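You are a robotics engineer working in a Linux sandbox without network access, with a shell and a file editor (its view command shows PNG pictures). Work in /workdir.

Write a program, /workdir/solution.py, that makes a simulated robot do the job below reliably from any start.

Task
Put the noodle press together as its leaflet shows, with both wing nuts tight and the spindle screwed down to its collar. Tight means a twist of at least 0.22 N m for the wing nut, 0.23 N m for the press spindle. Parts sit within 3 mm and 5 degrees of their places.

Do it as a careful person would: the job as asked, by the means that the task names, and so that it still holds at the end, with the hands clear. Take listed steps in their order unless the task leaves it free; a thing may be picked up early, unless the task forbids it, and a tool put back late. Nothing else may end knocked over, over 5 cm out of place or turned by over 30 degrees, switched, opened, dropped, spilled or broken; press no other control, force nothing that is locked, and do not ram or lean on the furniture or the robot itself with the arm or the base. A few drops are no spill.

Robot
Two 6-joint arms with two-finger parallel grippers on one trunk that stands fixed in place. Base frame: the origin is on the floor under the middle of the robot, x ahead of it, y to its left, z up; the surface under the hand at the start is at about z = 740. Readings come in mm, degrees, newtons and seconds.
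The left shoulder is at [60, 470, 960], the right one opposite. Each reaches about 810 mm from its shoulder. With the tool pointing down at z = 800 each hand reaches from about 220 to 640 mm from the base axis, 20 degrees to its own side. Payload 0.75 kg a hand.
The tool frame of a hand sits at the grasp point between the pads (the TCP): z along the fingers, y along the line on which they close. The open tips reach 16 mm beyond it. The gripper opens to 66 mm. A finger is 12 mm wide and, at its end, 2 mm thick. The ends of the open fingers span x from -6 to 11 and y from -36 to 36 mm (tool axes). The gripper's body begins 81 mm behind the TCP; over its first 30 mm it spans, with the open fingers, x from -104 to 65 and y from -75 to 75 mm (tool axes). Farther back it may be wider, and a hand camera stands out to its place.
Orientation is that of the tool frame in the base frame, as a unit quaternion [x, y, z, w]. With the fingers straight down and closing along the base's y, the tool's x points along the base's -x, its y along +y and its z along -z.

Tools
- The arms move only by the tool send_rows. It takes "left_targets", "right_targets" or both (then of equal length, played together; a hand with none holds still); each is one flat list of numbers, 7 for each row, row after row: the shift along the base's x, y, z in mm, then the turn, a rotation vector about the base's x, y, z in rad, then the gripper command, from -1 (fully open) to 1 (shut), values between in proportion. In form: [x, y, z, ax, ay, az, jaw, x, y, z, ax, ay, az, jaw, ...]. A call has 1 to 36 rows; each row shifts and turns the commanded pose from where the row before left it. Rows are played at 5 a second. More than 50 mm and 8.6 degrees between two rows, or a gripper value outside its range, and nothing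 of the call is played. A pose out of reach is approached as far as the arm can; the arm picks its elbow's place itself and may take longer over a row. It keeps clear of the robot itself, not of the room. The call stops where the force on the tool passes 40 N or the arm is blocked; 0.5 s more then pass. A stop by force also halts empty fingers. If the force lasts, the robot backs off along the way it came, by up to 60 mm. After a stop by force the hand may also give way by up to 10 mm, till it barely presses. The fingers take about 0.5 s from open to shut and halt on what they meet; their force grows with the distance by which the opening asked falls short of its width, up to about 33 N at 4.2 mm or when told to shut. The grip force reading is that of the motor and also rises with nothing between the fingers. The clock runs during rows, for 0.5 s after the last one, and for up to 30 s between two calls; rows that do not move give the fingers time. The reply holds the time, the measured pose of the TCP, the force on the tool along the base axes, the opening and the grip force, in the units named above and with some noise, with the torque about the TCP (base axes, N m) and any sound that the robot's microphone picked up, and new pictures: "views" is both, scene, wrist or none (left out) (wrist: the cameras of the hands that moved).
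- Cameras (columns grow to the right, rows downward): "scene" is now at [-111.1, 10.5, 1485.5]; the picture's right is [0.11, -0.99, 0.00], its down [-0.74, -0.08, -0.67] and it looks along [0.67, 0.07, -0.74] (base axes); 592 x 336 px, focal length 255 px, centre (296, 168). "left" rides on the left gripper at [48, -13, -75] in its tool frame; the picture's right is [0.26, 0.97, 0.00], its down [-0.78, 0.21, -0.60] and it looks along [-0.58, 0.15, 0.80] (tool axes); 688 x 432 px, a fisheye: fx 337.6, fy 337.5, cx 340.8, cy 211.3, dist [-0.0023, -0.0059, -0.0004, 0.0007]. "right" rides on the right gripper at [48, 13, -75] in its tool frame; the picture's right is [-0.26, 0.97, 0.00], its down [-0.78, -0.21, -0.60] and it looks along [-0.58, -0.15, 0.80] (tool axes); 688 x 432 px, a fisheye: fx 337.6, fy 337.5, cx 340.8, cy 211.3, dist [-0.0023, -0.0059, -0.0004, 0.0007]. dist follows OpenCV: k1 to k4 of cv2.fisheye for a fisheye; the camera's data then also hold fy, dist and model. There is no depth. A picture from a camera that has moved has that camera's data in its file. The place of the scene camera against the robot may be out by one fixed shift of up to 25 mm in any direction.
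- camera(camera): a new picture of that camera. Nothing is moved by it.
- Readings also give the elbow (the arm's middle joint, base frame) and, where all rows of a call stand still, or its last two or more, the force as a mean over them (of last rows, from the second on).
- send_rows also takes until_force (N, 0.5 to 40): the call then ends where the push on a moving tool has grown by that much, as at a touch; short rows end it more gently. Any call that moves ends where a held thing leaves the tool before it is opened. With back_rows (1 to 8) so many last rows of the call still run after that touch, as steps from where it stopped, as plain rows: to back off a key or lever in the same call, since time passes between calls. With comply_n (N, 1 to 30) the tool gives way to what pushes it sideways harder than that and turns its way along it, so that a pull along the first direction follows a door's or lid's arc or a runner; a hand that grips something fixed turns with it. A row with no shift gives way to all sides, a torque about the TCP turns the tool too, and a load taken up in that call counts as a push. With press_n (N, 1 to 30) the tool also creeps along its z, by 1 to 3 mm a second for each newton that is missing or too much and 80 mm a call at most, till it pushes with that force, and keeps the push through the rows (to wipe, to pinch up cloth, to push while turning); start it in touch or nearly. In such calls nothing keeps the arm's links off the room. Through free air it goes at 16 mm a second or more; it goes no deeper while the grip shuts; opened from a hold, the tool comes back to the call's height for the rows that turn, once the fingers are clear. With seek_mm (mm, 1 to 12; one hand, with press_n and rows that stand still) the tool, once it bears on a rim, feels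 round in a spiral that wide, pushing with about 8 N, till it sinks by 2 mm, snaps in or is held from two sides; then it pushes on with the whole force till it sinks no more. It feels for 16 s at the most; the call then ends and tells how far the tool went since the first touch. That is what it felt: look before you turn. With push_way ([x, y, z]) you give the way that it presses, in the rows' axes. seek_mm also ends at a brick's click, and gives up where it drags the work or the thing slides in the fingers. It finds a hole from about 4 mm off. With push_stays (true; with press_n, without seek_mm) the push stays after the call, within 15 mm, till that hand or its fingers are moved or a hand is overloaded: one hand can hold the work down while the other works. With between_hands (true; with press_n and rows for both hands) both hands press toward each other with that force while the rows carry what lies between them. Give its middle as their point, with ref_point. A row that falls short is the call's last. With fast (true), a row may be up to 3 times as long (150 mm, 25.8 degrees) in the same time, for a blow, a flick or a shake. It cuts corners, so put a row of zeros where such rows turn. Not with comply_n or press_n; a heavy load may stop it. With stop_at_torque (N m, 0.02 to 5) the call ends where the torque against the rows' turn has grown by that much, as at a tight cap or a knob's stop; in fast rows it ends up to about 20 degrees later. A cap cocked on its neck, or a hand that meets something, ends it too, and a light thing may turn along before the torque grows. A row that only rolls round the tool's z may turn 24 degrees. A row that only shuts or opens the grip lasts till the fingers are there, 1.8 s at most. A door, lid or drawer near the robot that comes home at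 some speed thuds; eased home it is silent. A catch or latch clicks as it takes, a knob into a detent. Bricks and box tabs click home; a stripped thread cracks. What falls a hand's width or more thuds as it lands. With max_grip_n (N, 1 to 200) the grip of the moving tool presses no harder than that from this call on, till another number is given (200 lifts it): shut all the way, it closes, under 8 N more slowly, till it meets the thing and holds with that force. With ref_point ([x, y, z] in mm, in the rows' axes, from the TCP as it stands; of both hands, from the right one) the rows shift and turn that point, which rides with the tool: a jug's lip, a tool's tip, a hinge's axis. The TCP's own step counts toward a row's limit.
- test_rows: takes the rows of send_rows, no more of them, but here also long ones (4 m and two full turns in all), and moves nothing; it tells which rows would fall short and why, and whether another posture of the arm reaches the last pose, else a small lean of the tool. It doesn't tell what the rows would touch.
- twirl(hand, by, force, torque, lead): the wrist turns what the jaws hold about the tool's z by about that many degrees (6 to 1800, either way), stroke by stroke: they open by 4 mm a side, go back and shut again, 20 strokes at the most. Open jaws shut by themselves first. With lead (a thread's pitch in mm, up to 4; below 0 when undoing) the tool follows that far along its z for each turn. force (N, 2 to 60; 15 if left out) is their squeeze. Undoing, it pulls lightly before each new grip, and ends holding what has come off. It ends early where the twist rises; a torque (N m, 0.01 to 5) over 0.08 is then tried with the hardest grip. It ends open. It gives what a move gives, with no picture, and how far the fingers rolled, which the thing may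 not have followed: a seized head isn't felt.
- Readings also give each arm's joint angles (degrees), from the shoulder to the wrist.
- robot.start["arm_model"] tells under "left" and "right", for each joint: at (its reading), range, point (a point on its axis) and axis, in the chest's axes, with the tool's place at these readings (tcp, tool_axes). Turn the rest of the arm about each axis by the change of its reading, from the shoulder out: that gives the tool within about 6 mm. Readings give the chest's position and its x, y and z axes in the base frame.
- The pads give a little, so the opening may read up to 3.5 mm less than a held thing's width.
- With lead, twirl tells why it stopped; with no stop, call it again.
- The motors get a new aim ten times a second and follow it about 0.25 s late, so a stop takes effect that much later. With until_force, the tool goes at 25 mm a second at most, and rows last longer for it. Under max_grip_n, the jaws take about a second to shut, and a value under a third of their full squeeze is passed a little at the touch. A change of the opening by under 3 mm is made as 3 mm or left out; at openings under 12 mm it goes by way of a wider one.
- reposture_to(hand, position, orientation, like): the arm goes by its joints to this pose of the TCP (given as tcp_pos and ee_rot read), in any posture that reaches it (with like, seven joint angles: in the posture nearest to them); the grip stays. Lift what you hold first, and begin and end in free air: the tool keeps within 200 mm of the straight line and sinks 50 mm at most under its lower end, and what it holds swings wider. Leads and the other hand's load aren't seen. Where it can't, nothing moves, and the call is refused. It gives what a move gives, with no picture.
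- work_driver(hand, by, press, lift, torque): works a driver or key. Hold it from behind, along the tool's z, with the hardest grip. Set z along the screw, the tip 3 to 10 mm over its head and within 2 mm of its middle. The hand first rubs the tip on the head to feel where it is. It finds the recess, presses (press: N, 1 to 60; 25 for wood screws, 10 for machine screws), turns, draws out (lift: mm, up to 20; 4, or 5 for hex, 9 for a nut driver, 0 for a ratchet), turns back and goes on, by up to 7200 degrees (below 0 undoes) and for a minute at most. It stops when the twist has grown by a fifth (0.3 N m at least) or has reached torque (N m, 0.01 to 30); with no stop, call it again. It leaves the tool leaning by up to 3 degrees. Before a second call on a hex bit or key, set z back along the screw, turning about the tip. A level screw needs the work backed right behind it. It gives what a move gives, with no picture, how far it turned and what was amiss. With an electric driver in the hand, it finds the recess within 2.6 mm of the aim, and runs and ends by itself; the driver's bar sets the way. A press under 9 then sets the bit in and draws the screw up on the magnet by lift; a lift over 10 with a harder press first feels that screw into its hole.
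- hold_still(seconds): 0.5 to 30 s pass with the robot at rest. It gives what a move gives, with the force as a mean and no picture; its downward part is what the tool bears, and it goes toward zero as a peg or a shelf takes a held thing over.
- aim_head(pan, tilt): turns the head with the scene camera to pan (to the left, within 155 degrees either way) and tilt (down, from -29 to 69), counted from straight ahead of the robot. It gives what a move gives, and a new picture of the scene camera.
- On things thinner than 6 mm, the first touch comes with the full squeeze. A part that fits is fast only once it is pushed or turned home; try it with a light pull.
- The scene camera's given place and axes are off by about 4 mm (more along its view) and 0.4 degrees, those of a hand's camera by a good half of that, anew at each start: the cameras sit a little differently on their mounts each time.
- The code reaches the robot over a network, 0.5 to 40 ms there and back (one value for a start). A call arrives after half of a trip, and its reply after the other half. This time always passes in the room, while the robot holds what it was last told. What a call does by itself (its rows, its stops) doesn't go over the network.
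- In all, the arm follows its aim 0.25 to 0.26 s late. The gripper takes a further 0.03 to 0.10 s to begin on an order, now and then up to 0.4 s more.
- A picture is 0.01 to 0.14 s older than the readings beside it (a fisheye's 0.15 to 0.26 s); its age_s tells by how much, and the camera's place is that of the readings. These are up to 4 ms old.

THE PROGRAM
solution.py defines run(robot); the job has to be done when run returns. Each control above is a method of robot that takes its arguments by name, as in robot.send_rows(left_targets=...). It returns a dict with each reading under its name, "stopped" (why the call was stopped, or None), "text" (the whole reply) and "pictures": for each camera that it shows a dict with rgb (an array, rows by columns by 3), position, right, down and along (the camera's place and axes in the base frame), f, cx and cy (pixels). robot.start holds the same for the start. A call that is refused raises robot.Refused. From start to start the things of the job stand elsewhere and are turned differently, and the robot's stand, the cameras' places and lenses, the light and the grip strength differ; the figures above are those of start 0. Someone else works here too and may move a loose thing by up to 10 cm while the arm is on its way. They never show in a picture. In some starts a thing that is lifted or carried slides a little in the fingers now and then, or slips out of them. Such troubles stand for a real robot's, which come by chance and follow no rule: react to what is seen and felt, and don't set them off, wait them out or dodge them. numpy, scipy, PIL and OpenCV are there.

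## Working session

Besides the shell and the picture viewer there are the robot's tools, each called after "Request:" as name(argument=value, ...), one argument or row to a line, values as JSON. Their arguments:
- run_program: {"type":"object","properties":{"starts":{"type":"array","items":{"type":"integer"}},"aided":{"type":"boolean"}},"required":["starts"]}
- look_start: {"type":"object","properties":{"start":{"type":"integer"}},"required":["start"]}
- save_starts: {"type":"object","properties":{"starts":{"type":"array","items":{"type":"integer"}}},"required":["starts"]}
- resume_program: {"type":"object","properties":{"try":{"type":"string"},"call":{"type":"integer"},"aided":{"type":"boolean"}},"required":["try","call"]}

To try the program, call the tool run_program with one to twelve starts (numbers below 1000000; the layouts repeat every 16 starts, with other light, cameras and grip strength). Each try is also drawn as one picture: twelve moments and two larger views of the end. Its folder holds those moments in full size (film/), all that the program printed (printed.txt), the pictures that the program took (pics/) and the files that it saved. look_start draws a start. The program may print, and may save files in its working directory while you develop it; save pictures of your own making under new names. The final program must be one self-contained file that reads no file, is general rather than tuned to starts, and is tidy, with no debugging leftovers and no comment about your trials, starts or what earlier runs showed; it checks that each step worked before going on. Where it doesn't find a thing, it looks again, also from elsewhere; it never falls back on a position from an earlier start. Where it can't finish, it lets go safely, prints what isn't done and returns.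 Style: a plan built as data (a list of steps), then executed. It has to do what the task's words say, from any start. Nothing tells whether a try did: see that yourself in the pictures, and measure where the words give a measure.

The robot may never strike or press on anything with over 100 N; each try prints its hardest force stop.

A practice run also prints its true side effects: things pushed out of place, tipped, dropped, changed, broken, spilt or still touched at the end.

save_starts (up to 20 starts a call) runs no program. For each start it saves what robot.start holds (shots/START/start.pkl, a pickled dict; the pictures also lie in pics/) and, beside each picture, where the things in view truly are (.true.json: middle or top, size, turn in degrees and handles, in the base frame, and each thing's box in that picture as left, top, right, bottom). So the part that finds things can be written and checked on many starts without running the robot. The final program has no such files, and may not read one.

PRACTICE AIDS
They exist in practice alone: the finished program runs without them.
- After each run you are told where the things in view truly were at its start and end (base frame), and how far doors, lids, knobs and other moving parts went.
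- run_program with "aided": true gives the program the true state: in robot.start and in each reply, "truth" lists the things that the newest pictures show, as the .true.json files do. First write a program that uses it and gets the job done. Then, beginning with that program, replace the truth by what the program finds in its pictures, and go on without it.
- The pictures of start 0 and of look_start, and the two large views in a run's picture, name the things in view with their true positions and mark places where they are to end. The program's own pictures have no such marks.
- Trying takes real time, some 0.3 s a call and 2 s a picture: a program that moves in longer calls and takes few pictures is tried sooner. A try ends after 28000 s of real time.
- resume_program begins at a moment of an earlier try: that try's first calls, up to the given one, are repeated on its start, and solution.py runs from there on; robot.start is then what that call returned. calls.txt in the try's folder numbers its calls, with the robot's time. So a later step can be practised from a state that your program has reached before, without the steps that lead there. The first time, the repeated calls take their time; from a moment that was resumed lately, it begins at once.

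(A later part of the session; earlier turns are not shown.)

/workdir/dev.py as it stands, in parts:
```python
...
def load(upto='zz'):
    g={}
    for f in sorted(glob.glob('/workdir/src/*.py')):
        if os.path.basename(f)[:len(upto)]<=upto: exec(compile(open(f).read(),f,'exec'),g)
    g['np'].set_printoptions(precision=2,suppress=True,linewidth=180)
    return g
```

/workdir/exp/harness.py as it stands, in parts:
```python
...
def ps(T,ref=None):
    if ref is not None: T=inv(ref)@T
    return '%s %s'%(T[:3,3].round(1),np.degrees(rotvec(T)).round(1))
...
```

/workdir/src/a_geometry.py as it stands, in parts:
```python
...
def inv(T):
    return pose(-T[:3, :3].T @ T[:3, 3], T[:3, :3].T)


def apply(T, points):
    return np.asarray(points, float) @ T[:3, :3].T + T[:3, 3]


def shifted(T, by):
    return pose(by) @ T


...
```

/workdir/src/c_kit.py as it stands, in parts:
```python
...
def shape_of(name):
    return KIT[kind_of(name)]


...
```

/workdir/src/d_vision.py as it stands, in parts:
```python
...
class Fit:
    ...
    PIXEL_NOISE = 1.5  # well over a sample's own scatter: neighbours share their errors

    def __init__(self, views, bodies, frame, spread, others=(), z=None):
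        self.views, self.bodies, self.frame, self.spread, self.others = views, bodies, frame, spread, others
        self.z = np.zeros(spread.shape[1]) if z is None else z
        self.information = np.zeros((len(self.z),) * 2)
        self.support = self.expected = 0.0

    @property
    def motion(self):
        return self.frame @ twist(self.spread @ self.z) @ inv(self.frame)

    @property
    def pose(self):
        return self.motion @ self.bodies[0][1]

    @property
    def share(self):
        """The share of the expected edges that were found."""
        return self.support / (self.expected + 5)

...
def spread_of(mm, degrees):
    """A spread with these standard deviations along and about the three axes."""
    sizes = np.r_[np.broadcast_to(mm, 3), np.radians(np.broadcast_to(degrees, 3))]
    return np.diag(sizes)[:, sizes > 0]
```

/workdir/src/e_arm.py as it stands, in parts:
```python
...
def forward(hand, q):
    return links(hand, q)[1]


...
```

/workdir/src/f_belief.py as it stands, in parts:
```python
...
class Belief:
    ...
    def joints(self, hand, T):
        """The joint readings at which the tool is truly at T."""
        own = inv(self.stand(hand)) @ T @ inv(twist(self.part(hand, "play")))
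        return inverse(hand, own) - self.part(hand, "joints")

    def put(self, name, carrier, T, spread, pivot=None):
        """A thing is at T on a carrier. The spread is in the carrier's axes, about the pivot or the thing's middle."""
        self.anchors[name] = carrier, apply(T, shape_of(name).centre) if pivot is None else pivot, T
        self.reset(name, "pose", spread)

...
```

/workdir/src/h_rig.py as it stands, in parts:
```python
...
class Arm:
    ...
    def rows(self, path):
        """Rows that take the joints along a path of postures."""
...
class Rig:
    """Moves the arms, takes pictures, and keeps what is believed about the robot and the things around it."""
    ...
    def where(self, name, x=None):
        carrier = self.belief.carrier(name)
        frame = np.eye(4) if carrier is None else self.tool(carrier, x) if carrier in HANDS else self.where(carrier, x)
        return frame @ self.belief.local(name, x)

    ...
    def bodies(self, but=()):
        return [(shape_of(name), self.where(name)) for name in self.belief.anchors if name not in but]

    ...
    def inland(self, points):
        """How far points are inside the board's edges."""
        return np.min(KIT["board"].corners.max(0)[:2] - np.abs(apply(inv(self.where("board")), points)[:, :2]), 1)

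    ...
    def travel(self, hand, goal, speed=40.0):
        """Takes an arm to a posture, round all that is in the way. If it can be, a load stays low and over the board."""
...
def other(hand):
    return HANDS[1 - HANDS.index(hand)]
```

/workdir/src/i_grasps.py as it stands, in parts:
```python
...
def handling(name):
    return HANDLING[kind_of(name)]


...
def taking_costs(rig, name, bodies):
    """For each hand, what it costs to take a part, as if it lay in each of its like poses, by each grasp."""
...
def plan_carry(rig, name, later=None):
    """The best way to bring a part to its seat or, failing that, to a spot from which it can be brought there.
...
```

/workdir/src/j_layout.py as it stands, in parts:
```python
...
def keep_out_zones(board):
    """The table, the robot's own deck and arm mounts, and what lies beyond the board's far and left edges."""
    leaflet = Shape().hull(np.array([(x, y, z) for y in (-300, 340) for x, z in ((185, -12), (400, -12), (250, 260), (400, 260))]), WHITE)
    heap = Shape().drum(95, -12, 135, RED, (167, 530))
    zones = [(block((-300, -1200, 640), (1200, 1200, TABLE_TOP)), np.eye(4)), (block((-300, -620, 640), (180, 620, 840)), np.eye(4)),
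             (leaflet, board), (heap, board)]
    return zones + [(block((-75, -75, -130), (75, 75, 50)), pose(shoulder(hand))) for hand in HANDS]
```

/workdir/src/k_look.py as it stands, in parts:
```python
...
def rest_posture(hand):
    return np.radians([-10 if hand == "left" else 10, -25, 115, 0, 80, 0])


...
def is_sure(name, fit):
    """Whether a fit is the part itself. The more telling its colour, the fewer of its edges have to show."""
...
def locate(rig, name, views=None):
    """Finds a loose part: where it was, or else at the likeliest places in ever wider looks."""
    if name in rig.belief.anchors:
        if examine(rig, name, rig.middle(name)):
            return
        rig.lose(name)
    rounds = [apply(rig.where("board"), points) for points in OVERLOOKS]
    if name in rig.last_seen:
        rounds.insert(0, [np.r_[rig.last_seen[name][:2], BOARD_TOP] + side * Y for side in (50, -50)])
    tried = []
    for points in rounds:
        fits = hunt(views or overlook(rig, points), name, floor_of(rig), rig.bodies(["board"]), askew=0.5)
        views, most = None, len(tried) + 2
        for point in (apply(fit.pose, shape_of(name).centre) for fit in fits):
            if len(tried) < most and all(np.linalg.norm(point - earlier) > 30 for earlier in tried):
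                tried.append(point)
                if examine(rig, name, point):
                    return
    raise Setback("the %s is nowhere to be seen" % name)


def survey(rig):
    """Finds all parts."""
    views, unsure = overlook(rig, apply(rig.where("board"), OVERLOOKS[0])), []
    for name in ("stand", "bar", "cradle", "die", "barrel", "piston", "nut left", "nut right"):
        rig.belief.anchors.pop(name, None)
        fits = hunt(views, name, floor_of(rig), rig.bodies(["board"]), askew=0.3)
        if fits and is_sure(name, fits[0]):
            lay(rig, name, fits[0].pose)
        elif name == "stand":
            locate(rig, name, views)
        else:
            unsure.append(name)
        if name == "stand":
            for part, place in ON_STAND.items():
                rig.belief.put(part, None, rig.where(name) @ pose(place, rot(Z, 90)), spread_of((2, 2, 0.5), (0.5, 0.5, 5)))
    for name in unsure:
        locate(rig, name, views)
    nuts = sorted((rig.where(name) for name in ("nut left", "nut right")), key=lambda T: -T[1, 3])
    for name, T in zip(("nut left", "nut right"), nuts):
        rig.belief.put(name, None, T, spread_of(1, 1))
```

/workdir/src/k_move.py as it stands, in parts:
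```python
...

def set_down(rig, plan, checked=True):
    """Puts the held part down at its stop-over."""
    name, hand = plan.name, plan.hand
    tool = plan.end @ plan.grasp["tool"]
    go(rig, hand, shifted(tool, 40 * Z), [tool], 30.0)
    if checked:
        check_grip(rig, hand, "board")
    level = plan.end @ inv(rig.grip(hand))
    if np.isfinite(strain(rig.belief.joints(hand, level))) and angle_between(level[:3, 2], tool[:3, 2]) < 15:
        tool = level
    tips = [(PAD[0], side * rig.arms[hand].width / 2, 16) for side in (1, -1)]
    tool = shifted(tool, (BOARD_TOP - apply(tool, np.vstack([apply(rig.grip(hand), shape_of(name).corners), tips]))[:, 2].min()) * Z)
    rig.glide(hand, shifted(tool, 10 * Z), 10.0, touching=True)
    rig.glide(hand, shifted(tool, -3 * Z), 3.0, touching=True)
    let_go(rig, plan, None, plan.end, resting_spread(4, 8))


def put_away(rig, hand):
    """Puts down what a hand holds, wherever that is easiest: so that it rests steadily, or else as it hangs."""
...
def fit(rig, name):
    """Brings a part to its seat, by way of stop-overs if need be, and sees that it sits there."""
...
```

```bash
cd /workdir && grep -n "cached_property" -A3 src/b_shapes.py | head -20; python3 - <<'E'
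def sub(f,a,b,n=1):
    s=open(f).read(); assert s.count(a)==1,(f,a,s.count(a)); open(f,'w').write(s.replace(a,b))
sub('src/k_look.py','''        for point in (apply(fit.pose, shape_of(name).centre) for fit in fits):
''','''        for fit in sorted(fits, key=lambda fit: not is_sure(name, fit)):
            point = apply(fit.pose, shape_of(name).centre)
''')
E
cat > ed.py <<'E'
def sub(f,a,b):
    f='/workdir/'+(f if '/' in f else 'src/'+f+'.py')
    s=open(f).read(); assert s.count(a)==1,(f,a,s.count(a)); open(f,'w').write(s.replace(a,b))
E
cat tplan.py | head -60
```

```text
from devv import *
exec(open('exp/harness.py').read(),G); fill=G['fill']
import json,sys
def all_truth(s):
    seen={}
    for c in ['scene','left','right']:
        for t in json.load(open(f'shots/{s}/pics/000_{c}.true.json'))['things']: seen[(t['name'],tuple(t.get('centre',[])))]=t
    return list(seen.values())
def named(things):
    B=truth_bodies(things); out={}
    for k,b in B.items():
        n=k.strip("'")
        if n in('sleeve','nut'): continue
        out[n]=b
    for n in('sleeve','nut'):
        L=sorted([b for k,b in B.items() if k.strip("'")==n],key=lambda b:-b[1][1,3])
        for side,b in zip(('left','right'),L): out[n+' '+side]=b
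    return out
class Fake:
    def __init__(s,st): s.start=st
def mkrig(s):
    rig=Rig(Fake(pickle.load(open(f'shots/{s}/start.pkl','rb')))); fill(rig,named(all_truth(s))); return rig
def tell(p):
    G=p.grasp['tool']; a,b=p.start@G,p.end@G; pt=apply(G,PAD)
    return '%s %.1f%s pt%s w%.0f take %.0f/%.0f put %.0f/%.0f'%(p.hand[0],p.cost,' fall%.0f'%p.fall if p.fall is not None else ' VIA%s'%p.end[:3,3].round().astype(int),pt.round().astype(int),p.grasp['width'],angle_between(a[:3,2],-Z),yaw_of(-a[:3,2]),angle_between(b[:3,2],-Z),yaw_of(-b[:3,2]))
EXTRA={0:None}
if __name__=='__main__':
  only=sys.argv[1].split(',')
  for s in map(int,sys.argv[2:]) if len(sys.argv)>2 else range(16):
    rig=mkrig(s); base=rig.where('base'); out='%d %s'%(s,base[:2,3].astype(int))
    for name,seat in SEATS.items():
        if name in rig.belief.anchors and (kind_of(name) in only or only==['all']):
          for hop in range(4):
            t=time.time(); p=plan_carry(rig,name,base@pose(seat),free_spots(rig,name))
            out+=' | %s %s'%(name if hop==0 else '>',tell(p))+(' %.0fs'%(time.time()-t) if time.time()-t>3 else '')
            if not np.isfinite(p.cost): break
            rig.belief.put(name,None,p.end,spread_of(1,1))
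            if p.fall is not None: break
        rig.belief.put(name,None,base@pose(seat),spread_of(1,1))
    print(out)
```

```bash
cd /workdir && grep -n "@property" -A3 src/b_shapes.py; python3 - <<'E'
from ed import sub
s=open('src/b_shapes.py').read()
i=s.index('    @property\n')
s=s[:i]+'''    @property
    def colour(self):
        return self.solids[0][3]

'''+s[i:]
open('src/b_shapes.py','w').write(s)
E
cat > off.py <<'E'
"""offline helper: load src + harness, restore a checkpoint without a robot"""
import glob,pickle,os
G=globals()
exec(''.join(open(f).read() for f in sorted(glob.glob('/workdir/src/*.py')))+open('/workdir/exp/harness.py').read(),G)
print=_print
class Fake:
    Refused=RuntimeError
    def __init__(s): s.start=pickle.load(open('/workdir/shots/0/start.pkl','rb'))
def load(path):
    c=pickle.load(open('/workdir/runs/'+path,'rb')); rig=Rig(Fake()); rig.__dict__.update(c['st'])
    for h,d in c['arms'].items(): rig.arms[h].__dict__.update(d); rig.arms[h].lens.__dict__.update(c['lens'][h])
    rig.belief.__dict__.update(c['belief']); rig.keep_out=keep_out_zones(rig.where('board')); return rig
E
cat > /tmp/t.py <<'E'
from off import *
import off
for s in (10,13):
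    rig=load('034_start%d/cp_10.pkl'%s)
    t=time.time(); p=plan_carry(rig,'nut left'); print(time.time()-t)
    arm=rig.arms[p.hand]; tool=shifted(p.start@p.grasp['tool'],40*Z); arm.q=arm.aim=rig.belief.joints(p.hand,tool); arm.held='nut left'; arm.width=39
    rig.belief.put('nut left',p.hand,inv(p.grasp['tool']),spread_of(1,1))
    o=other(p.hand); rig.arms[o].q=rig.arms[o].aim=rest_posture(o)
    off.set_down=lambda rig,plan,checked: print('set_down',plan.cost,plan.end[:3,3])
    t=time.time(); put_away(rig,p.hand); print(time.time()-t)
    def play(h,path,**k):
        P=forward(h,np.array(path))[:,:3,3]; print(len(path),rig.inland(P).min(),P[:,2].max()); return True
    rig.play=play
    t=time.time(); rig.travel(p.hand,rig.belief.joints(p.hand,shifted(p.end@p.grasp['tool'],30*Z))); print(time.time()-t)
    rig.misses.append((p.hand,p.start@p.grasp['tool'])); arm.held=None
    rig.belief.put('nut left',None,p.start,spread_of(1,1)); plan_carry(rig,'nut left')
E
PYTHONPATH=. python3 /tmp/t.py
```

```text
Traceback (most recent call last):
  File "<stdin>", line 3, in <module>
ValueError: substring not found
Traceback (most recent call last):
  File "/tmp/t.py", line 1, in <module>
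    from off import *
  File "/workdir/off.py", line 4, in <module>
    exec(''.join(open(f).read() for f in sorted(glob.glob('/workdir/src/*.py')))+open('/workdir/exp/harness.py').read(),G)
    ~~~~^^^^^^^^^^^^^^^^^^^^^^^^^^^^^^^^^^^^^^^^^^^^^^^^^^^^^^^^^^^^^^^^^^^^^^^^^^^^^^^^^^^^^^^^^^^^^^^^^^^^^^^^^^^^^^^^^^
  File "<string>", line 4, in <module>
ModuleNotFoundError: No module named 'cv2'
```

```bash
cd /workdir && python3 - <<'E'
from ed import sub
sub('b_shapes','''        self.radius = np.linalg.norm(self.corners - self.centre, axis=1).max()
''','''        self.radius = np.linalg.norm(self.corners - self.centre, axis=1).max()
        self.colour = self.solids[0][3]
''')
E
python3 /tmp/t.py
```

```text
    plan_carry PLAN nut left r 1.3 fall0 pt[ 0 -6 16] w39 take 55/-170 put 35/-155 
0.8501591682434082
set_down 0.06829186196039545 [391.55  83.81 752.  ]
0.18466544151306152
50 69.9271813371933 1083.2841631334554
0.2638132572174072
    plan_carry PLAN nut left r 1.4 fall0 pt[ 0  6 16] w39 take 48/-169 put 42/-110 
    plan_carry PLAN nut left r 2.2 fall0 pt[ 0 -6 16] w39 take 19/-142 put 70/-140 
0.812619686126709
set_down 0.11402898954294172 [363.51   0.57 761.  ]
0.18522310256958008
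45 5.4854259910105725 1080.6359643230664
0.10302877426147461
    plan_carry PLAN nut left r 2.2 fall0 pt[ 0  6 16] w39 take 13/-135 put 77/-140 
```

Request:
run_program(
  starts=[16,17,18,19,21,24,27,28,29,30,31,22],
  aided=true,
)

```text
start 16: the simulator could not run this start; take another

start 17: the program ran to its end; ended at 2338 s after 736 calls; force stops 0; side effects: none; picture: runs/038_start17/film.png
truly, at the start (base frame, mm): cradle plate middle [242.0, 340.0, 759.0], turned -90.0 degrees; noodle die middle [419.0, 301.0, 764.0], turned 91.0 degrees; press barrel middle [332.0, 516.0, 765.0], turned -6.0 degrees; piston middle [467.0, 412.0, 781.0], turned 126.0 degrees; spacer sleeve middle [427.0, -107.0, 807.0], turned -90.0 degrees; spacer sleeve middle [427.0, -157.0, 807.0], turned -90.0 degrees; cross bar middle [332.0, 340.0, 760.0], turned -90.0 degrees; wing nut middle [240.0, -21.0, 761.0], turned 90.0 degrees; wing nut middle [329.0, -55.0, 761.0], turned 120.0 degrees; press spindle middle [427.0, -215.0, 803.0], turned 0.0 degrees; press base middle [357.0, 90.0, 857.0], turned -90.0 degrees; noodle press board middle [357.0, 90.0, 746.0], turned -90.0 degrees; drying stand middle [427.0, -165.0, 775.0], turned -90.0 degrees; staff t-shirt middle [524.0, 622.0, 784.0], its own corners (two of the hem, then the upper outer ends) [[430.0, 614.0, 744.0], [535.0, 641.0, 742.0], [444.0, 493.0, 752.0], [454.0, 682.0, 741.0]], the middle of its top edge [635.0, 590.0, 745.0], 12% lying open; noodle press leaflet middle [653.0, 194.0, 873.0], turned -88.0 degrees
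truly, at the end (base frame, mm): cradle plate middle [358.0, 91.0, 834.0], turned 90.0 degrees; noodle die middle [357.0, 91.0, 845.0], turned -134.0 degrees; press barrel middle [358.0, 90.0, 881.0], turned 162.0 degrees; piston middle [357.0, 91.0, 872.0], turned -130.0 degrees; spacer sleeve middle [358.0, 160.0, 886.0], turned -148.0 degrees; spacer sleeve middle [357.0, 21.0, 886.0], turned -1.0 degrees; cross bar middle [358.0, 89.0, 939.0], turned -90.0 degrees; wing nut middle [357.0, 160.0, 958.0], turned -70.0 degrees; wing nut middle [357.0, 20.0, 958.0], turned 115.0 degrees; press spindle middle [358.0, 89.0, 950.0], turned 64.0 degrees; drying stand middle [428.0, -165.0, 775.0], turned -91.0 degrees; staff t-shirt middle [524.0, 622.0, 784.0], its own corners (two of the hem, then the upper outer ends) [[430.0, 614.0, 744.0], [535.0, 641.0, 742.0], [444.0, 493.0, 752.0], [454.0, 682.0, 741.0]], the middle of its top edge [635.0, 590.0, 745.0], 12% lying open; press base middle [357.0, 90.0, 857.0], turned -90.0 degrees
sim s by step 0:20 1:70 2:0 3:186 4:99 5:89 6:99 7:166 8:181 9:167 10:376 11:438 12:443
real 4938 s, cpu 286, calls 736

start 18: the program ran to its end; ended at 1210 s after 371 calls; force stops 0; side effects: none; picture: runs/038_start18/film.png
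truly, at the start (base frame, mm): cradle plate middle [342.0, 290.0, 759.0], turned -90.0 degrees; noodle die middle [578.0, 184.0, 764.0], turned 144.0 degrees; press barrel middle [572.0, 295.0, 789.0], turned -90.0 degrees; piston middle [512.0, 365.0, 781.0], turned -90.0 degrees; spacer sleeve middle [527.0, -157.0, 807.0], turned -90.0 degrees; spacer sleeve middle [527.0, -207.0, 807.0], turned -90.0 degrees; cross bar middle [432.0, 290.0, 760.0], turned -90.0 degrees; wing nut middle [589.0, -24.0, 760.0], turned -71.0 degrees; wing nut middle [292.0, -44.0, 760.0], turned 84.0 degrees; press spindle middle [527.0, -265.0, 803.0], turned 0.0 degrees; press base middle [457.0, 40.0, 857.0], turned -90.0 degrees; noodle press board middle [457.0, 40.0, 746.0], turned -90.0 degrees; staff t-shirt middle [624.0, 572.0, 784.0], its own corners (two of the hem, then the upper outer ends) [[530.0, 564.0, 744.0], [635.0, 591.0, 742.0], [544.0, 443.0, 752.0], [554.0, 632.0, 741.0]], the middle of its top edge [735.0, 540.0, 745.0], 12% lying open; drying stand middle [527.0, -215.0, 775.0], turned -90.0 degrees
truly, at the end (base frame, mm): cradle plate middle [458.0, 39.0, 834.0], turned 90.0 degrees; noodle die middle [457.0, 40.0, 845.0], turned 130.0 degrees; press barrel middle [456.0, 41.0, 881.0], turned -77.0 degrees; piston middle [457.0, 42.0, 872.0], turned 104.0 degrees; spacer sleeve middle [458.0, 110.0, 886.0], turned -60.0 degrees; spacer sleeve middle [457.0, -30.0, 886.0], turned -133.0 degrees; cross bar middle [457.0, 41.0, 939.0], turned -90.0 degrees; wing nut middle [292.0, -44.0, 760.0], turned 84.0 degrees; press spindle middle [527.0, -265.0, 803.0], turned 0.0 degrees; drying stand middle [526.0, -215.0, 775.0], turned -90.0 degrees;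 staff t-shirt middle [624.0, 572.0, 784.0], its own corners (two of the hem, then the upper outer ends) [[530.0, 564.0, 744.0], [635.0, 591.0, 742.0], [544.0, 443.0, 752.0], [554.0, 632.0, 741.0]], the middle of its top edge [735.0, 540.0, 745.0], 12% lying open
 [2 #27 there is no way to take the nut left]
 [10 #330 there is no way to take the nut left]
 [10 #338 there is no way to take the nut left]
 [10 #346 there is no way to take the nut left]
 [10 #354 there is no way to take the nut left]
 [10 #362 there is no way to take the nut left]
 [10 #370 there is no way to take the nut left]
FAILED at step 10
sim s by step 0:19 1:55 2:53 3:168 4:99 5:101 6:120 7:134 8:137 9:154 10:165
real 3180 s, cpu 253, calls 371

start 19: the simulator could not run this start; take another

start 21: the program ran to its end; ended at 2452 s after 807 calls; force stops 10, the hardest at 40 N; side effects: none; picture: runs/038_start21/film.png
truly, at the start (base frame, mm): cradle plate middle [292.0, 140.0, 759.0], turned -90.0 degrees; noodle die middle [467.0, 70.0, 764.0], turned -90.0 degrees; press barrel middle [526.0, 224.0, 789.0], turned 179.0 degrees; piston middle [430.0, 303.0, 769.0], turned -20.0 degrees; spacer sleeve middle [477.0, -307.0, 807.0], turned -90.0 degrees; spacer sleeve middle [477.0, -357.0, 807.0], turned -90.0 degrees; cross bar middle [362.0, 159.0, 760.0], turned -95.0 degrees; wing nut middle [228.0, -178.0, 750.0], turned 0.0 degrees; wing nut middle [374.0, -344.0, 761.0], turned -167.0 degrees; press spindle middle [477.0, -415.0, 803.0], turned 0.0 degrees; press base middle [407.0, -110.0, 857.0], turned -90.0 degrees; noodle press board middle [407.0, -110.0, 746.0], turned -90.0 degrees; drying stand middle [477.0, -365.0, 775.0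], turned -90.0 degrees
truly, at the end (base frame, mm): cradle plate middle [407.0, -110.0, 834.0], turned -90.0 degrees; noodle die middle [407.0, -109.0, 845.0], turned -45.0 degrees; press barrel middle [407.0, -110.0, 881.0], turned 103.0 degrees; piston middle [407.0, -111.0, 872.0], turned 145.0 degrees; spacer sleeve middle [408.0, -40.0, 886.0], turned 67.0 degrees; spacer sleeve middle [406.0, -180.0, 886.0], turned -76.0 degrees; cross bar middle [406.0, -110.0, 939.0], turned -90.0 degrees; wing nut middle [407.0, -40.0, 958.0], turned -34.0 degrees; wing nut middle [407.0, -180.0, 958.0], turned -156.0 degrees; press spindle middle [406.0, -110.0, 950.0], turned -113.0 degrees; drying stand middle [477.0, -365.0, 775.0], turned -90.0 degrees; staff t-shirt middle [574.0, 422.0, 784.0], its own corners (two of the hem, then the upper outer ends) [[480.0, 414.0, 744.0], [584.0, 441.0, 742.0], [493.0, 293.0, 752.0], [504.0, 482.0, 741.0]], the middle of its top edge [685.0, 390.0, 745.0], 12% lying open; folded staff t-shirt middle [407.0, 681.0, 769.0], turned -89.0 degrees; folded staff t-shirt middle [402.0, 675.0, 750.0], turned -91.0 degrees; press base middle [407.0, -110.0, 857.0], turned -90.0 degrees
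 [9 #269 the right arm was stopped on its way]
sim s by step 0:20 1:55 2:0 3:164 4:92 5:116 6:112 7:124 8:119 9:214 10:460 11:369 12:597
real 5139 s, cpu 295, calls 807

start 24: the simulator could not run this start; take another

start 27: the program ran to its end; ended at 2668 s after 838 calls; force stops 0; side effects: none; picture: runs/038_start27/film.png
truly, at the start (base frame, mm): cradle plate middle [323.0, 373.0, 759.0], turned 95.0 degrees; noodle die middle [304.0, 92.0, 764.0], turned -161.0 degrees; press barrel middle [568.0, 408.0, 789.0], turned -42.0 degrees; piston middle [397.0, 515.0, 760.0], turned -176.0 degrees; spacer sleeve middle [527.0, -107.0, 807.0], turned -90.0 degrees; spacer sleeve middle [527.0, -157.0, 807.0], turned -90.0 degrees; cross bar middle [432.0, 340.0, 760.0], turned -90.0 degrees; wing nut middle [427.0, -45.0, 761.0], turned 176.0 degrees; wing nut middle [281.0, -47.0, 750.0], turned 60.0 degrees; press spindle middle [527.0, -215.0, 803.0], turned 0.0 degrees; press base middle [457.0, 90.0, 857.0], turned -90.0 degrees; noodle press board middle [457.0, 90.0, 746.0], turned -90.0 degrees; drying stand middle [527.0, -165.0, 775.0], turned -90.0 degrees; noodle press leaflet middle [757.0, 39.0, 873.0], turned -86.0 degrees
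truly, at the end (base frame, mm): cradle plate middle [458.0, 89.0, 834.0], turned -90.0 degrees; noodle die middle [458.0, 89.0, 845.0], turned 19.0 degrees; press barrel middle [457.0, 89.0, 881.0], turned 108.0 degrees; piston middle [457.0, 90.0, 872.0], turned 59.0 degrees; spacer sleeve middle [457.0, 161.0, 886.0], turned -178.0 degrees; spacer sleeve middle [457.0, 20.0, 886.0], turned -20.0 degrees; cross bar middle [456.0, 90.0, 939.0], turned 90.0 degrees; wing nut middle [457.0, 20.0, 958.0], turned 115.0 degrees; wing nut middle [457.0, 160.0, 958.0], turned 116.0 degrees; press spindle middle [456.0, 90.0, 950.0], turned -27.0 degrees; drying stand middle [527.0, -166.0, 775.0], turned -90.0 degrees
sim s by step 0:18 1:210 2:0 3:136 4:114 5:116 6:142 7:128 8:181 9:146 10:367 11:551 12:553
real 5400 s, cpu 351, calls 838

start 28: the simulator could not run this start; take another

start 29: the program ran to its end; ended at 376 s after 102 calls; force stops 0; side effects: none; picture: runs/038_start29/film.png
truly, at the start (base frame, mm): cradle plate middle [392.0, 340.0, 759.0], turned -90.0 degrees; noodle die middle [617.0, 261.0, 764.0], turned -11.0 degrees; press barrel middle [583.0, 398.0, 789.0], turned 29.0 degrees; piston middle [509.0, 497.0, 769.0], turned 48.0 degrees; spacer sleeve middle [577.0, -107.0, 807.0], turned -90.0 degrees; spacer sleeve middle [577.0, -157.0, 807.0], turned -90.0 degrees; cross bar middle [482.0, 340.0, 760.0], turned -90.0 degrees; wing nut middle [629.0, -275.0, 761.0], turned -154.0 degrees; wing nut middle [348.0, -55.0, 761.0], turned -55.0 degrees; press spindle middle [577.0, -215.0, 803.0], turned 0.0 degrees; press base middle [507.0, 90.0, 857.0], turned -90.0 degrees
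truly, at the end (base frame, mm): cradle plate middle [648.0, 91.0, 759.0], turned -85.0 degrees; noodle die middle [617.0, 261.0, 764.0], turned -11.0 degrees; press barrel middle [583.0, 398.0, 789.0], turned 29.0 degrees; piston middle [509.0, 497.0, 769.0], turned 48.0 degrees; spacer sleeve middle [577.0, -107.0, 807.0], turned -90.0 degrees; spacer sleeve middle [577.0, -157.0, 807.0], turned -90.0 degrees; cross bar middle [482.0, 340.0, 760.0], turned -90.0 degrees; wing nut middle [632.0, -274.0, 760.0], turned -154.0 degrees; wing nut middle [350.0, -58.0, 760.0], turned -55.0 degrees; press spindle middle [577.0, -215.0, 803.0], turned 0.0 degrees
 [3 #38 the cradle has slipped out of the fingers]
 [3 #62 the cradle has slipped out of the fingers]
 [3 #80 there is no way to take the cradle]
 [3 #87 there is no way to take the cradle]
 [3 #94 there is no way to take the cradle]
 [3 #101 there is no way to take the cradle]
FAILED at step 3
sim s by step 0:21 1:57 2:0 3:291
real 2074 s, cpu 222, calls 102

start 30: the program ran to its end; ended at 2815 s after 904 calls; force stops 0; side effects: none; picture: runs/038_start30/film.png
truly, at the start (base frame, mm): cradle plate middle [385.0, 322.0, 759.0], turned -85.0 degrees; noodle die middle [326.0, 77.0, 760.0], turned -17.0 degrees; press barrel middle [531.0, 398.0, 777.0], turned -179.0 degrees; piston middle [622.0, 334.0, 781.0], turned 162.0 degrees; spacer sleeve middle [577.0, -207.0, 807.0], turned -90.0 degrees; spacer sleeve middle [577.0, -257.0, 807.0], turned -90.0 degrees; cross bar middle [554.0, 266.0, 760.0], turned 81.0 degrees; wing nut middle [460.0, -389.0, 750.0], turned 97.0 degrees; wing nut middle [399.0, -45.0, 761.0], turned -86.0 degrees; press spindle middle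 [577.0, -315.0, 803.0], turned 0.0 degrees; press base middle [507.0, -10.0, 857.0], turned -90.0 degrees; noodle press board middle [507.0, -10.0, 746.0], turned -90.0 degrees; drying stand middle [577.0, -265.0, 775.0], turned -90.0 degrees; staff t-shirt middle [674.0, 523.0, 784.0], its own corners (two of the hem, then the upper outer ends) [[580.0, 514.0, 744.0], [684.0, 542.0, 742.0], [593.0, 393.0, 752.0], [604.0, 582.0, 741.0]], the middle of its top edge [785.0, 490.0, 745.0], 12% lying open
truly, at the end (base frame, mm): cradle plate middle [509.0, -10.0, 834.0], turned 89.0 degrees; noodle die middle [509.0, -11.0, 845.0], turned 146.0 degrees; press barrel middle [509.0, -12.0, 881.0], turned 152.0 degrees; piston middle [509.0, -12.0, 872.0], turned 117.0 degrees; spacer sleeve middle [509.0, 60.0, 886.0], turned -76.0 degrees; spacer sleeve middle [508.0, -80.0, 886.0], turned -137.0 degrees; cross bar middle [508.0, -9.0, 939.0], turned 89.0 degrees; wing nut middle [507.0, -80.0, 958.0], turned 66.0 degrees; wing nut middle [509.0, 60.0, 958.0], turned -7.0 degrees; press spindle middle [508.0, -9.0, 950.0], turned 51.0 degrees; drying stand middle [577.0, -266.0, 775.0], turned -90.0 degrees
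 [3 #84 the cradle has slipped out of the fingers]
 [11 #501 the fingers missed the nut right]
 [11 #522 the fingers missed the nut right]
sim s by step 0:21 1:56 2:0 3:240 4:108 5:126 6:122 7:107 8:135 9:94 10:485 11:714 12:595
real 5824 s, cpu 315, calls 904

start 31: the simulator could not run this start; take another

start 22: the program ran to its end; ended at 1316 s after 415 calls; force stops 0; side effects: none; picture: runs/038_start22/film.png
truly, at the start (base frame, mm): cradle plate middle [392.0, 190.0, 759.0], turned -90.0 degrees; noodle die middle [638.0, 237.0, 764.0], turned 146.0 degrees; press barrel middle [524.0, 344.0, 777.0], turned 110.0 degrees; piston middle [562.0, 265.0, 781.0], turned -90.0 degrees; spacer sleeve middle [577.0, -257.0, 807.0], turned -90.0 degrees; spacer sleeve middle [577.0, -307.0, 807.0], turned -90.0 degrees; cross bar middle [482.0, 190.0, 760.0], turned -90.0 degrees; wing nut middle [674.0, -343.0, 761.0], turned 84.0 degrees; wing nut middle [648.0, -251.0, 761.0], turned 172.0 degrees; press spindle middle [577.0, -365.0, 803.0], turned 0.0 degrees; press base middle [507.0, -60.0, 857.0], turned -90.0 degrees; noodle press board middle [507.0, -60.0, 746.0], turned -90.0 degrees
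truly, at the end (base frame, mm): cradle plate middle [506.0, -59.0, 834.0], turned -90.0 degrees; noodle die middle [506.0, -60.0, 845.0], turned -4.0 degrees; press barrel middle [507.0, -59.0, 881.0], turned 126.0 degrees; piston middle [508.0, -59.0, 872.0], turned -44.0 degrees; spacer sleeve middle [508.0, 10.0, 886.0], turned -61.0 degrees; spacer sleeve middle [507.0, -130.0, 886.0], turned -120.0 degrees; cross bar middle [506.0, -59.0, 939.0], turned -90.0 degrees; wing nut middle [675.0, -340.0, 760.0], turned 84.0 degrees; wing nut middle [655.0, -244.0, 760.0], turned 177.0 degrees; press spindle middle [576.0, -365.0, 803.0], turned 1.0 degrees; drying stand middle [576.0, -315.0, 775.0], turned -89.0 degrees
 [4 #86 the fingers missed the die]
 [10 #379 the fingers missed the nut left]
 [10 #386 there is no way to take the nut left]
 [10 #393 there is no way to take the nut left]
 [10 #400 there is no way to take the nut left]
 [10 #407 there is no way to take the nut left]
 [10 #414 there is no way to take the nut left]
FAILED at step 10
sim s by step 0:21 1:55 2:0 3:141 4:254 5:125 6:109 7:127 8:119 9:172 10:188
real 3273 s, cpu 264, calls 415
```

```bash
cd /workdir; awk 'NR%4==1' mon.log | head -20; ls runs | grep 038; cat runs/038_start16/printed.txt 2>/dev/null | head; grep -v "look\|settle" runs/038_start29/log.txt | sed -n '/STEP 3/,$p' | cut -c1-170 | head -40
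```

```text
038_start16
038_start17
038_start18
038_start19
038_start21
038_start22
038_start24
038_start27
038_start28
038_start29
038_start30
038_start31
=== STEP 3 slide the cradle plate down the rods
    lay cradle at[391 341 759] t0 err[-0.5  0.5  0.1] y-90 t0 dz2.0 
    examine cradle True 
    plan_carry PLAN cradle l 1.4 fall0 pt[28  0 12] w7 take 10/-90 put 10/90 
    take width 6.1 grip off [-0.   0.   1.2] [ 0.  -0.1  0. ] 
 #38 send_rows STOPPED stopped in row 5 (left hand): the held thing left the tool; the commanded pose is now the measured one []
 [3 #38 the cradle has slipped out of the fingers]
Setback at 'slide the cradle plate down the rods': the cradle has slipped out of the fingers.
    hunt cradle 487/0.83[418 344 750] -79/0.14[598 107 752] (6s)
    hunt cradle 472/0.82[419 343 750] -97/0.21[358 342 744] 
    lay cradle at[422 344 759] t0 err[0.1 0.5 0.1] y-91 t0 dz1.7 
    examine cradle True 
    plan_carry PLAN cradle l 1.4 fall20 pt[28  0 12] w7 take 15/89 put 15/90 
    take width 6.1 grip off [-1.2  0.   0.6] [ 0.  -0.3  0. ] (34s)
 #62 send_rows STOPPED stopped in row 32 (left hand): the held thing left the tool; the commanded pose is now the measured one []
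 #62 ['heard: thud']
 [3 #62 the cradle has slipped out of the fingers]
Setback at 'slide the cradle plate down the rods': the cradle has slipped out of the fingers.
    seen_in_seat cradle None lost 
    hunt cradle 389/0.85[646  92 750] -27/0.24[304 107 742] (5s)
    hunt cradle 353/0.76[646  92 750] -57/0.22[637 158 756] 
    lay cradle at[649  91 759] t0 err[ 0.6 -0.2  0.2] y-85 t0 dz2.2 
    examine cradle True 
 [3 #80 there is no way to take the cradle]
Setback at 'slide the cradle plate down the rods': there is no way to take the cradle.
    lay cradle at[648  91 759] t0 err[ 0.4 -0.2  0.2] y-85 t0 dz2.2 
    examine cradle True 
 [3 #87 there is no way to take the cradle]
Setback at 'slide the cradle plate down the rods': there is no way to take the cradle.
    lay cradle at[648  91 759] t0 err[ 0.4 -0.5  0. ] y-85 t0 dz2.2 
    examine cradle True 
 [3 #94 there is no way to take the cradle]
Setback at 'slide the cradle plate down the rods': there is no way to take the cradle.
    lay cradle at[648  91 759] t0 err[-0.1 -0.   0.2] y-85 t0 dz2.2 
    examine cradle True 
 [3 #101 there is no way to take the cradle]
Setback at 'slide the cradle plate down the rods': there is no way to take the cradle.
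=== END 3 False 291 s sim 680 real
FAILED at step 3
sim s by step 0:21 1:57 2:0 3:291awk: fatal: cannot open file `mon.log' for reading: No such file or directory
```

```bash
cd /workdir && grep -v "look\|settle" runs/038_start22/log.txt | sed -n '/STEP 2/,/STEP 3/p' | grep -i "nut" | cut -c1-170; grep -v "settle" runs/038_start22/log.txt | sed -n '/STEP 10/,$p' | cut -c1-200 | head -16; grep -v "look\|settle" runs/038_start18/log.txt | sed -n '/STEP 2/,/STEP 3/p' | grep -i "nut" | cut -c1-170; cat > /tmp/t.py <<'E'
from off import *
for path,name in (('038_start18/cp_10.pkl','nut left'),('038_start22/cp_10.pkl','nut left'),('038_start22/cp_10.pkl','nut right')):
    rig=load(path); print(path,name,ps(rig.where(name)))
    names=[n for n in rig.belief.anchors if n!=name]
    def best(b): return {h[0]:[round(float(c[:,handling(name).grasps['width']==w].min()),1) for w in (39,12,36.3)] for h,c in taking_costs(rig,name,b).items()}
    print('  none',best([])); print('  board',best([(shape_of('board'),rig.where('board'))])); print('  bodies',best(rig.bodies([name]))); print('  all',best(rig.keep_out+rig.bodies([name])))
E
python3 /tmp/t.py
```

```text
    easiest nut left 1.6 
    easiest nut left 2.1 
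    easiest nut right 2.4 
    easiest nut right inf 
=== STEP 10 screw the first wing nut tight
 #364 look right | base 0.72/63 z0.9 | board 0.81/53 z0.4
 #366 look right | base 0.00/0 z0.0 NO | board 0.67/29 z0.9
    hunt nut left 77/0.54[ 650 -261  758] 75/0.54[ 650 -261  758] (3s)
    lay nut left at[ 652 -252  761] t90 err[ 0.6 -0.7  1.2] y172 t90 dz3.5 
    examine nut left True (4s)
    plan_carry PLAN nut left r 5.4 VIA[370 -11 761] pt[0 4 6] w12 take 16/173 put 35/-180 (4s)
 #368 look right | base 0.76/33 z0.4 | board 0.62/33 z0.4 | nut left 0.47/70 z1.0 at[ 652 -252  761] t90 err[ 0.7 -1.1  0.9] y172 t90
 #370 look right | base 0.61/13 z0.5 NO | board 0.64/26 z0.3 | nut left 0.47/94 z0.8 at[ 652 -252  761] t90 err[ 0.7 -1.   0.8] y172 t90
 [10 #379 the fingers missed the nut left]
Setback at 'screw the first wing nut tight': the fingers missed the nut left.
 #382 look right | base 0.75/132 z0.6 | board 0.71/43 z0.5
 #384 look right | base 0.80/149 z0.8 | board 0.77/45 z0.6
 #386 look right | base 0.00/0 z0.0 NO | board 0.58/26 z0.7
    hunt nut left 89/0.61[ 655 -252  765] -28/0.18[ 660 -249  759] (4s)
    lay nut left at[ 656 -245  760] t125 err[ 0.6 -0.8  0.1] y177 t124 dz2.0 
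    easiest nut left inf 
    easiest nut left 2.0 
    lay nut left at[590 -24 761] t90 err[ 0.6 -0.3  1. ] y-71 t90 dz2.5 
    examine nut left True 
 [2 #27 there is no way to take the nut left]
Setback at 'fetch parts that will be hard to reach': there is no way to take the nut left.
    easiest nut left inf 
    easiest nut left inf 
    easiest nut right 1.4 
    easiest nut right 1.4 
038_start18/cp_10.pkl nut left [603.7 -21.7 761. ] [ 88.1 -42.8 -70.1]
  none {'l': [inf, inf, inf], 'r': [0.3, inf, 1.8]}
  board {'l': [inf, inf, inf], 'r': [2.9, inf, inf]}
  bodies {'l': [inf, inf, inf], 'r': [inf, inf, inf]}
  all {'l': [inf, inf, inf], 'r': [inf, inf, inf]}
038_start22/cp_10.pkl nut left [ 646.9 -262.2  761.1] [ -17.2 -120.1 -120.6]
  none {'l': [inf, inf, inf], 'r': [inf, 1.4, 1.8]}
  board {'l': [inf, inf, inf], 'r': [inf, 1.6, inf]}
  bodies {'l': [inf, inf, inf], 'r': [inf, 1.6, inf]}
  all {'l': [inf, inf, inf], 'r': [inf, 1.6, inf]}
038_start22/cp_10.pkl nut right [ 662.3 -341.1  761. ] [63.8 68.6 51. ]
  none {'l': [inf, inf, inf], 'r': [1.4, 2.0, 1.7]}
  board {'l': [inf, inf, inf], 'r': [1.7, 2.3, 2.7]}
  bodies {'l': [inf, inf, inf], 'r': [2.1, inf, 3.1]}
  all {'l': [inf, inf, inf], 'r': [2.4, inf, inf]}
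```

```bash
cd /workdir && ls runs/038_start22/ov3[67]* ; cat mont.py | head -20
```

```text
runs/038_start22/ov361.jpg
runs/038_start22/ov364.jpg
runs/038_start22/ov366.jpg
runs/038_start22/ov368.jpg
runs/038_start22/ov370.jpg
import sys,cv2,numpy as np
# mont.py out cols scale [r] files...
out,cols,sc=sys.argv[1],int(sys.argv[2]),float(sys.argv[3]); fs=sys.argv[4:]
rot=fs[0]=='r'
if rot: fs=fs[1:]
ims=[]
for f in fs:
    a=cv2.imread(f)
    if rot and 'scene' not in f: a=a[::-1,::-1].copy()
    a=cv2.resize(a,(int(688*sc),int(432*sc)),interpolation=cv2.INTER_AREA if sc<1 else cv2.INTER_CUBIC)
    cv2.putText(a,f.split('/')[-1][:-4],(3,14),0,0.5,(0,255,0),1)
    ims.append(a)
while len(ims)%cols: ims.append(0*ims[0])
cv2.imwrite(out,np.vstack([np.hstack(ims[i:i+cols]) for i in range(0,len(ims),cols)]))
```

```bash
cd /workdir && python3 mont.py pics/m.png 2 0.9 runs/038_start22/ov364.jpg runs/038_start22/ov370.jpg runs/038_start22/ov386.jpg runs/038_start22/ov382.jpg; cat > calls.py <<'E'
import pickle,sys,numpy as np
np.set_printoptions(precision=1,suppress=True,linewidth=200)
L=pickle.load(open('runs/%s/log.pkl'%sys.argv[1],'rb')); a,b=int(sys.argv[2]),int(sys.argv[3])
for n,name,arg,r in L:
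    if a<=n<=b:
        h=arg.get('hand') or ('left' if 'left_targets' in arg else 'right'); rows=np.reshape(arg.get(h+'_targets',[0]*7),(-1,7))
        print(n,name[:4],h[0],'%.0f'%r['clock'],len(rows),rows[:,:3].sum(0),'j%.0f'%(33*(1-rows[-1,6])),''.join('%s=%s '%(k[:5],v) for k,v in arg.items() if 'targets' not in k and name=='send_rows'),'->',np.array(r[h+'_tcp_pos']),'F',np.round(r[h+'_contact_force']).astype(int),'w',r[h+'_gripper_width'],(r['stopped'] or '')[:50])
E
python3 calls.py 038_start22 370 379
```

```text
370 send r 1163 1 [0. 0. 0.] j42 views=wrist  -> [ 643.6 -260.5  791.6] F [-2  0  2] w 41.8 
371 send r 1166 10 [ 1.1  6.  -3.7] j42  -> [ 645.3 -259.6  784.2] F [4 1 1] w 41.8 
372 send r 1168 10 [0.9 0.2 3.7] j42  -> [ 647.9 -259.2  793.3] F [ 2 -1  2] w 41.8 
373 send r 1171 10 [-1.5 -0.2 -5.5] j42  -> [ 645.9 -259.6  786.5] F [0 0 2] w 41.8 
374 send r 1173 6 [  2.4  -4.7 -12.2] j42  -> [ 645.7 -260.4  773.7] F [-2 -1  3] w 41.8 
375 send r 1175 7 [  0.6  -1.1 -10.2] j42  -> [ 646.1 -259.7  767. ] F [-7 -3  6] w 41.6 
376 send r 1178 3 [0. 0. 0.] j0 max_g=6  -> [ 647.2 -258.1  767.1] F [-11  -3   7] w 19.2 
377 send r 1179 3 [0. 0. 0.] j0 max_g=12  -> [ 647.3 -258.1  767.1] F [-11  -3   6] w 18.8 
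378 send r 1181 3 [ 4.2  6.7 16. ] j42 max_g=200  -> [ 648.  -260.4  767.5] F [ 1  0 -1] w 41.6 
379 send r 1183 7 [ 2.6 -0.5 53.4] j42  -> [ 648.  -260.3  808. ] F [ 0  1 -3] w 41.6 
```

View /workdir/pics/m.png

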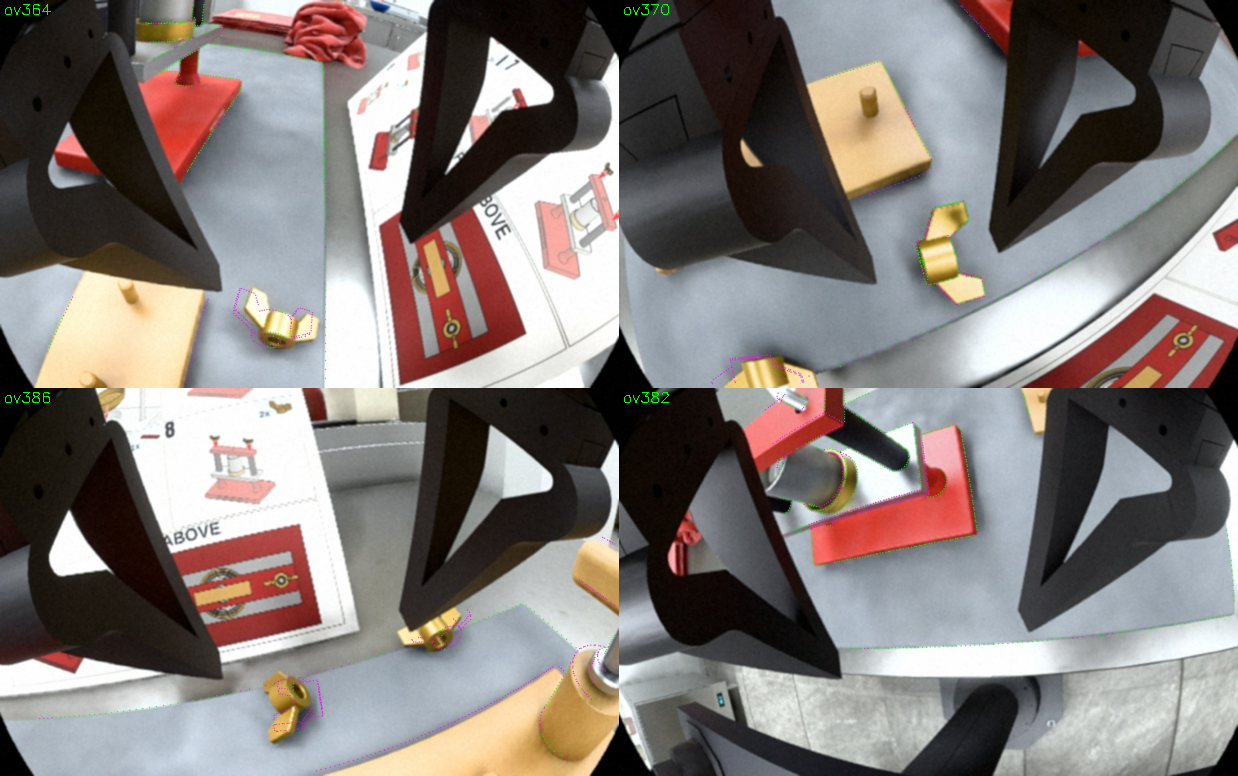

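```bash
cd /workdir && grep -v "settle" runs/038_start21/log.txt | sed -n '/STEP 9/,/#269/p' | cut -c1-190 | tail -8; python3 calls.py 038_start21 267 270; grep STOPPED runs/038_start21/log.txt | cut -c1-150; echo; grep -v "look" runs/038_start22/log.txt | sed -n '/STEP 4/,/#86/p' | cut -c1-190; python3 calls.py 038_start22 80 85;  grep -v "look\|settle" runs/038_start30/log.txt | sed -n '/STEP 11/,/take width/p' | grep "PLAN\|lay\|take w" | cut -c1-150; python3 calls.py 038_start30 498 499;  python3 calls.py 038_start30 519 520
```

```text
 #259 look left | base 0.79/172 z1.1 | board 0.81/65 z0.9
    lay bar at[362 159 760] t0 err[ 0.1 -0.1  0.1] y-95 t0 dz1.5 
    examine bar True 
    plan_carry PLAN bar r 0.6 fall0 pt[ 0  0 12] w32 take 40/-95 put 40/-90 
 #261 look right | base 0.00/0 z0.0 NO | board 0.78/38 z0.3 | bar 0.83/190 z0.6 at[362 159 760] t0 err[ 0.3 -0.4 -0.1] y-95 t0
 #263 look right | base 0.00/0 z0.0 NO | board 0.70/19 z0.4 NO | bar 0.83/212 z0.9 at[362 159 760] t0 err[ 0.3 -0.  -0.2] y-95 t0
    take width 31.9 grip off [0.5 0.  1.2] [0. 0. 0.] 
 #269 send_rows STOPPED stopped in row 4 (right hand): the force on the tool passed its limit at 40 N (the readings are from after the stop); the commanded pose is now the measured one []
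267 send r 843 3 [-3.2  1.3  8.3] j0 max_g=200  -> [366.8 154.6 779.6] F [5 6 0] w 31.9 
268 send r 845 6 [-0.3 -0.2 39.7] j0  -> [362.6 147.2 780.2] F [ 14  21 -15] w 31.9 
269 send r 846 30 [  37.8 -277.2  203.5] j0  -> [362.7 138.8 781. ] F [ -6 -10   1] w 31.9 stopped in row 4 (right hand): the force on the to
270 send r 848 7 [ 2.3  7.3 91.9] j0  -> [360.2 135.7 781.1] F [3 4 0] w 31.9 stopped in row 6 (right hand): the force on the to
 #269 send_rows STOPPED stopped in row 4 (right hand): the force on the tool passed its limit at 40 N (the readings are from after the stop); the comm
 #270 send_rows STOPPED stopped in row 6 (right hand): the force on the tool passed its limit at 40 N (the readings are from after the stop); the comm
 #272 send_rows STOPPED stopped in row 4 (right hand): the force on the tool passed its limit at 40 N (the readings are from after the stop); the comm
 #273 send_rows STOPPED stopped in row 7 (right hand): the force on the tool passed its limit at 40 N (the readings are from after the stop); the comm
 #274 send_rows STOPPED stopped in row 5 (right hand): the force on the tool passed its limit at 40 N (the readings are from after the stop); the comm
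 #275 send_rows STOPPED stopped in row 7 (right hand): the force on the tool passed its limit at 40 N (the readings are from after the stop); the comm
 #276 send_rows STOPPED stopped in row 5 (right hand): the force on the tool passed its limit at 40 N (the readings are from after the stop); the comm
 #277 send_rows STOPPED stopped in row 6 (right hand): the force on the tool passed its limit at 40 N (the readings are from after the stop); the comm
 #278 send_rows STOPPED stopped in row 6 (right hand): the force on the tool passed its limit at 40 N (the readings are from after the stop); the comm
 #279 send_rows STOPPED stopped in row 5 (right hand): the force on the tool passed its limit at 40 N (the readings are from after the stop); the comm
 #462 send_rows STOPPED stopped in row 3 (right hand): the held thing left the tool; the commanded pose is now the measured one []
 #478 send_rows STOPPED stopped in row 9 (right hand): the torque grew by the amount asked; the commanded pose is now the measured one []
 #612 send_rows STOPPED stopped in row 27 (right hand): the torque grew by the amount asked; the commanded pose is now the measured one []
 #796 send_rows STOPPED stopped in row 6 (right hand): the torque grew by the amount asked; the commanded pose is now the measured one []
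 #801 send_rows STOPPED stopped in row 3 (right hand): the held thing left the tool; the commanded pose is now the measured one []

=== STEP 4 set the die in the cradle, cup up
    hunt die 129/0.48[634 239 748] 33/0.35[635 239 780] 
    lay die at[638 237 764] t0 err[-0.4  0.3  0.2] y146 t0 dz4.5 
    examine die True (37s)
    plan_carry PLAN die l 3.5 VIA[370   0 752] pt[ 0  0 19] w58 take 15/130 put 15/-165 
    settle 1.5|6 1.9|-4 1.6|1 3.0|-3 0.6|-0
    settle 4.1|13 3.1|1 2.3|4
 [4 #86 the fingers missed the die]
80 send l 294 6 [  4.2  -0.8 -10.5] j66  -> [639.8 241.  787.7] F [-7  3  2] w 65.6 
81 send l 296 5 [ 3.7 -1.3 27.6] j66  -> [639.1 240.5 793.6] F [ 2  0 -3] w 65.6 
82 send l 298 10 [-11.8   3.3 -39. ] j66  -> [636.6 244.9 781.4] F [-4  2  3] w 65.6 
83 send l 301 10 [-1.3 -2.8 -0.9] j66  -> [637.  243.7 784.1] F [3 0 5] w 65.6 
84 send l 303 3 [ 5.8  1.9 12.7] j0 max_g=200  -> [635.1 241.8 784.1] F [-8  3  0] w 3.6 
85 send l 305 3 [-1.9 -1.9  0. ] j66 max_g=200  -> [633.9 240.4 783.7] F [-5  2  1] w 66.0 
    lay nut right at[ 460 -392  750] t88 err[-0.2 -0.5  0.8] y98 t87 dz1.8 
    plan_carry PLAN nut right r 5.1 VIA[375 -95 761] pt[0 4 6] w12 take 24/-88 put 0/-45 (4s)
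    lay nut right at[ 460 -394  750] t89 err[-0.3 -0.7  0.8] y95 t88 dz2.2 
    plan_carry PLAN nut right r 5.2 VIA[378  -8 761] pt[0 4 6] w12 take 23/-88 put 0/-0 (5s)
    lay nut right at[ 458 -397  749] t90 err[-0.2 -1.5  0.3] y96 t89 dz2.2 
    plan_carry PLAN nut right r 5.4 VIA[378  72 761] pt[0 4 6] w12 take 8/93 put 30/-90 (5s)
    take width 13.6 grip off [-0.8  0.  -4.1] [0.  0.1 0. ] 
498 send r 1547 3 [0. 0. 0.] j0 max_g=6  -> [ 451.  -403.3  752.7] F [-9 -2 13] w 34.5 
499 send r 1549 3 [0. 0. 0.] j0 max_g=12  -> [ 449.7 -403.1  752.3] F [-12  -2  15] w 23.3 
519 send r 1622 3 [0. 0. 0.] j0 max_g=6  -> [ 450.8 -398.9  755.6] F [-6  0 13] w 38.6 
520 send r 1623 3 [0. 0. 0.] j0 max_g=12  -> [ 448.9 -398.9  755.3] F [-7 -2 14] w 27.4 
```

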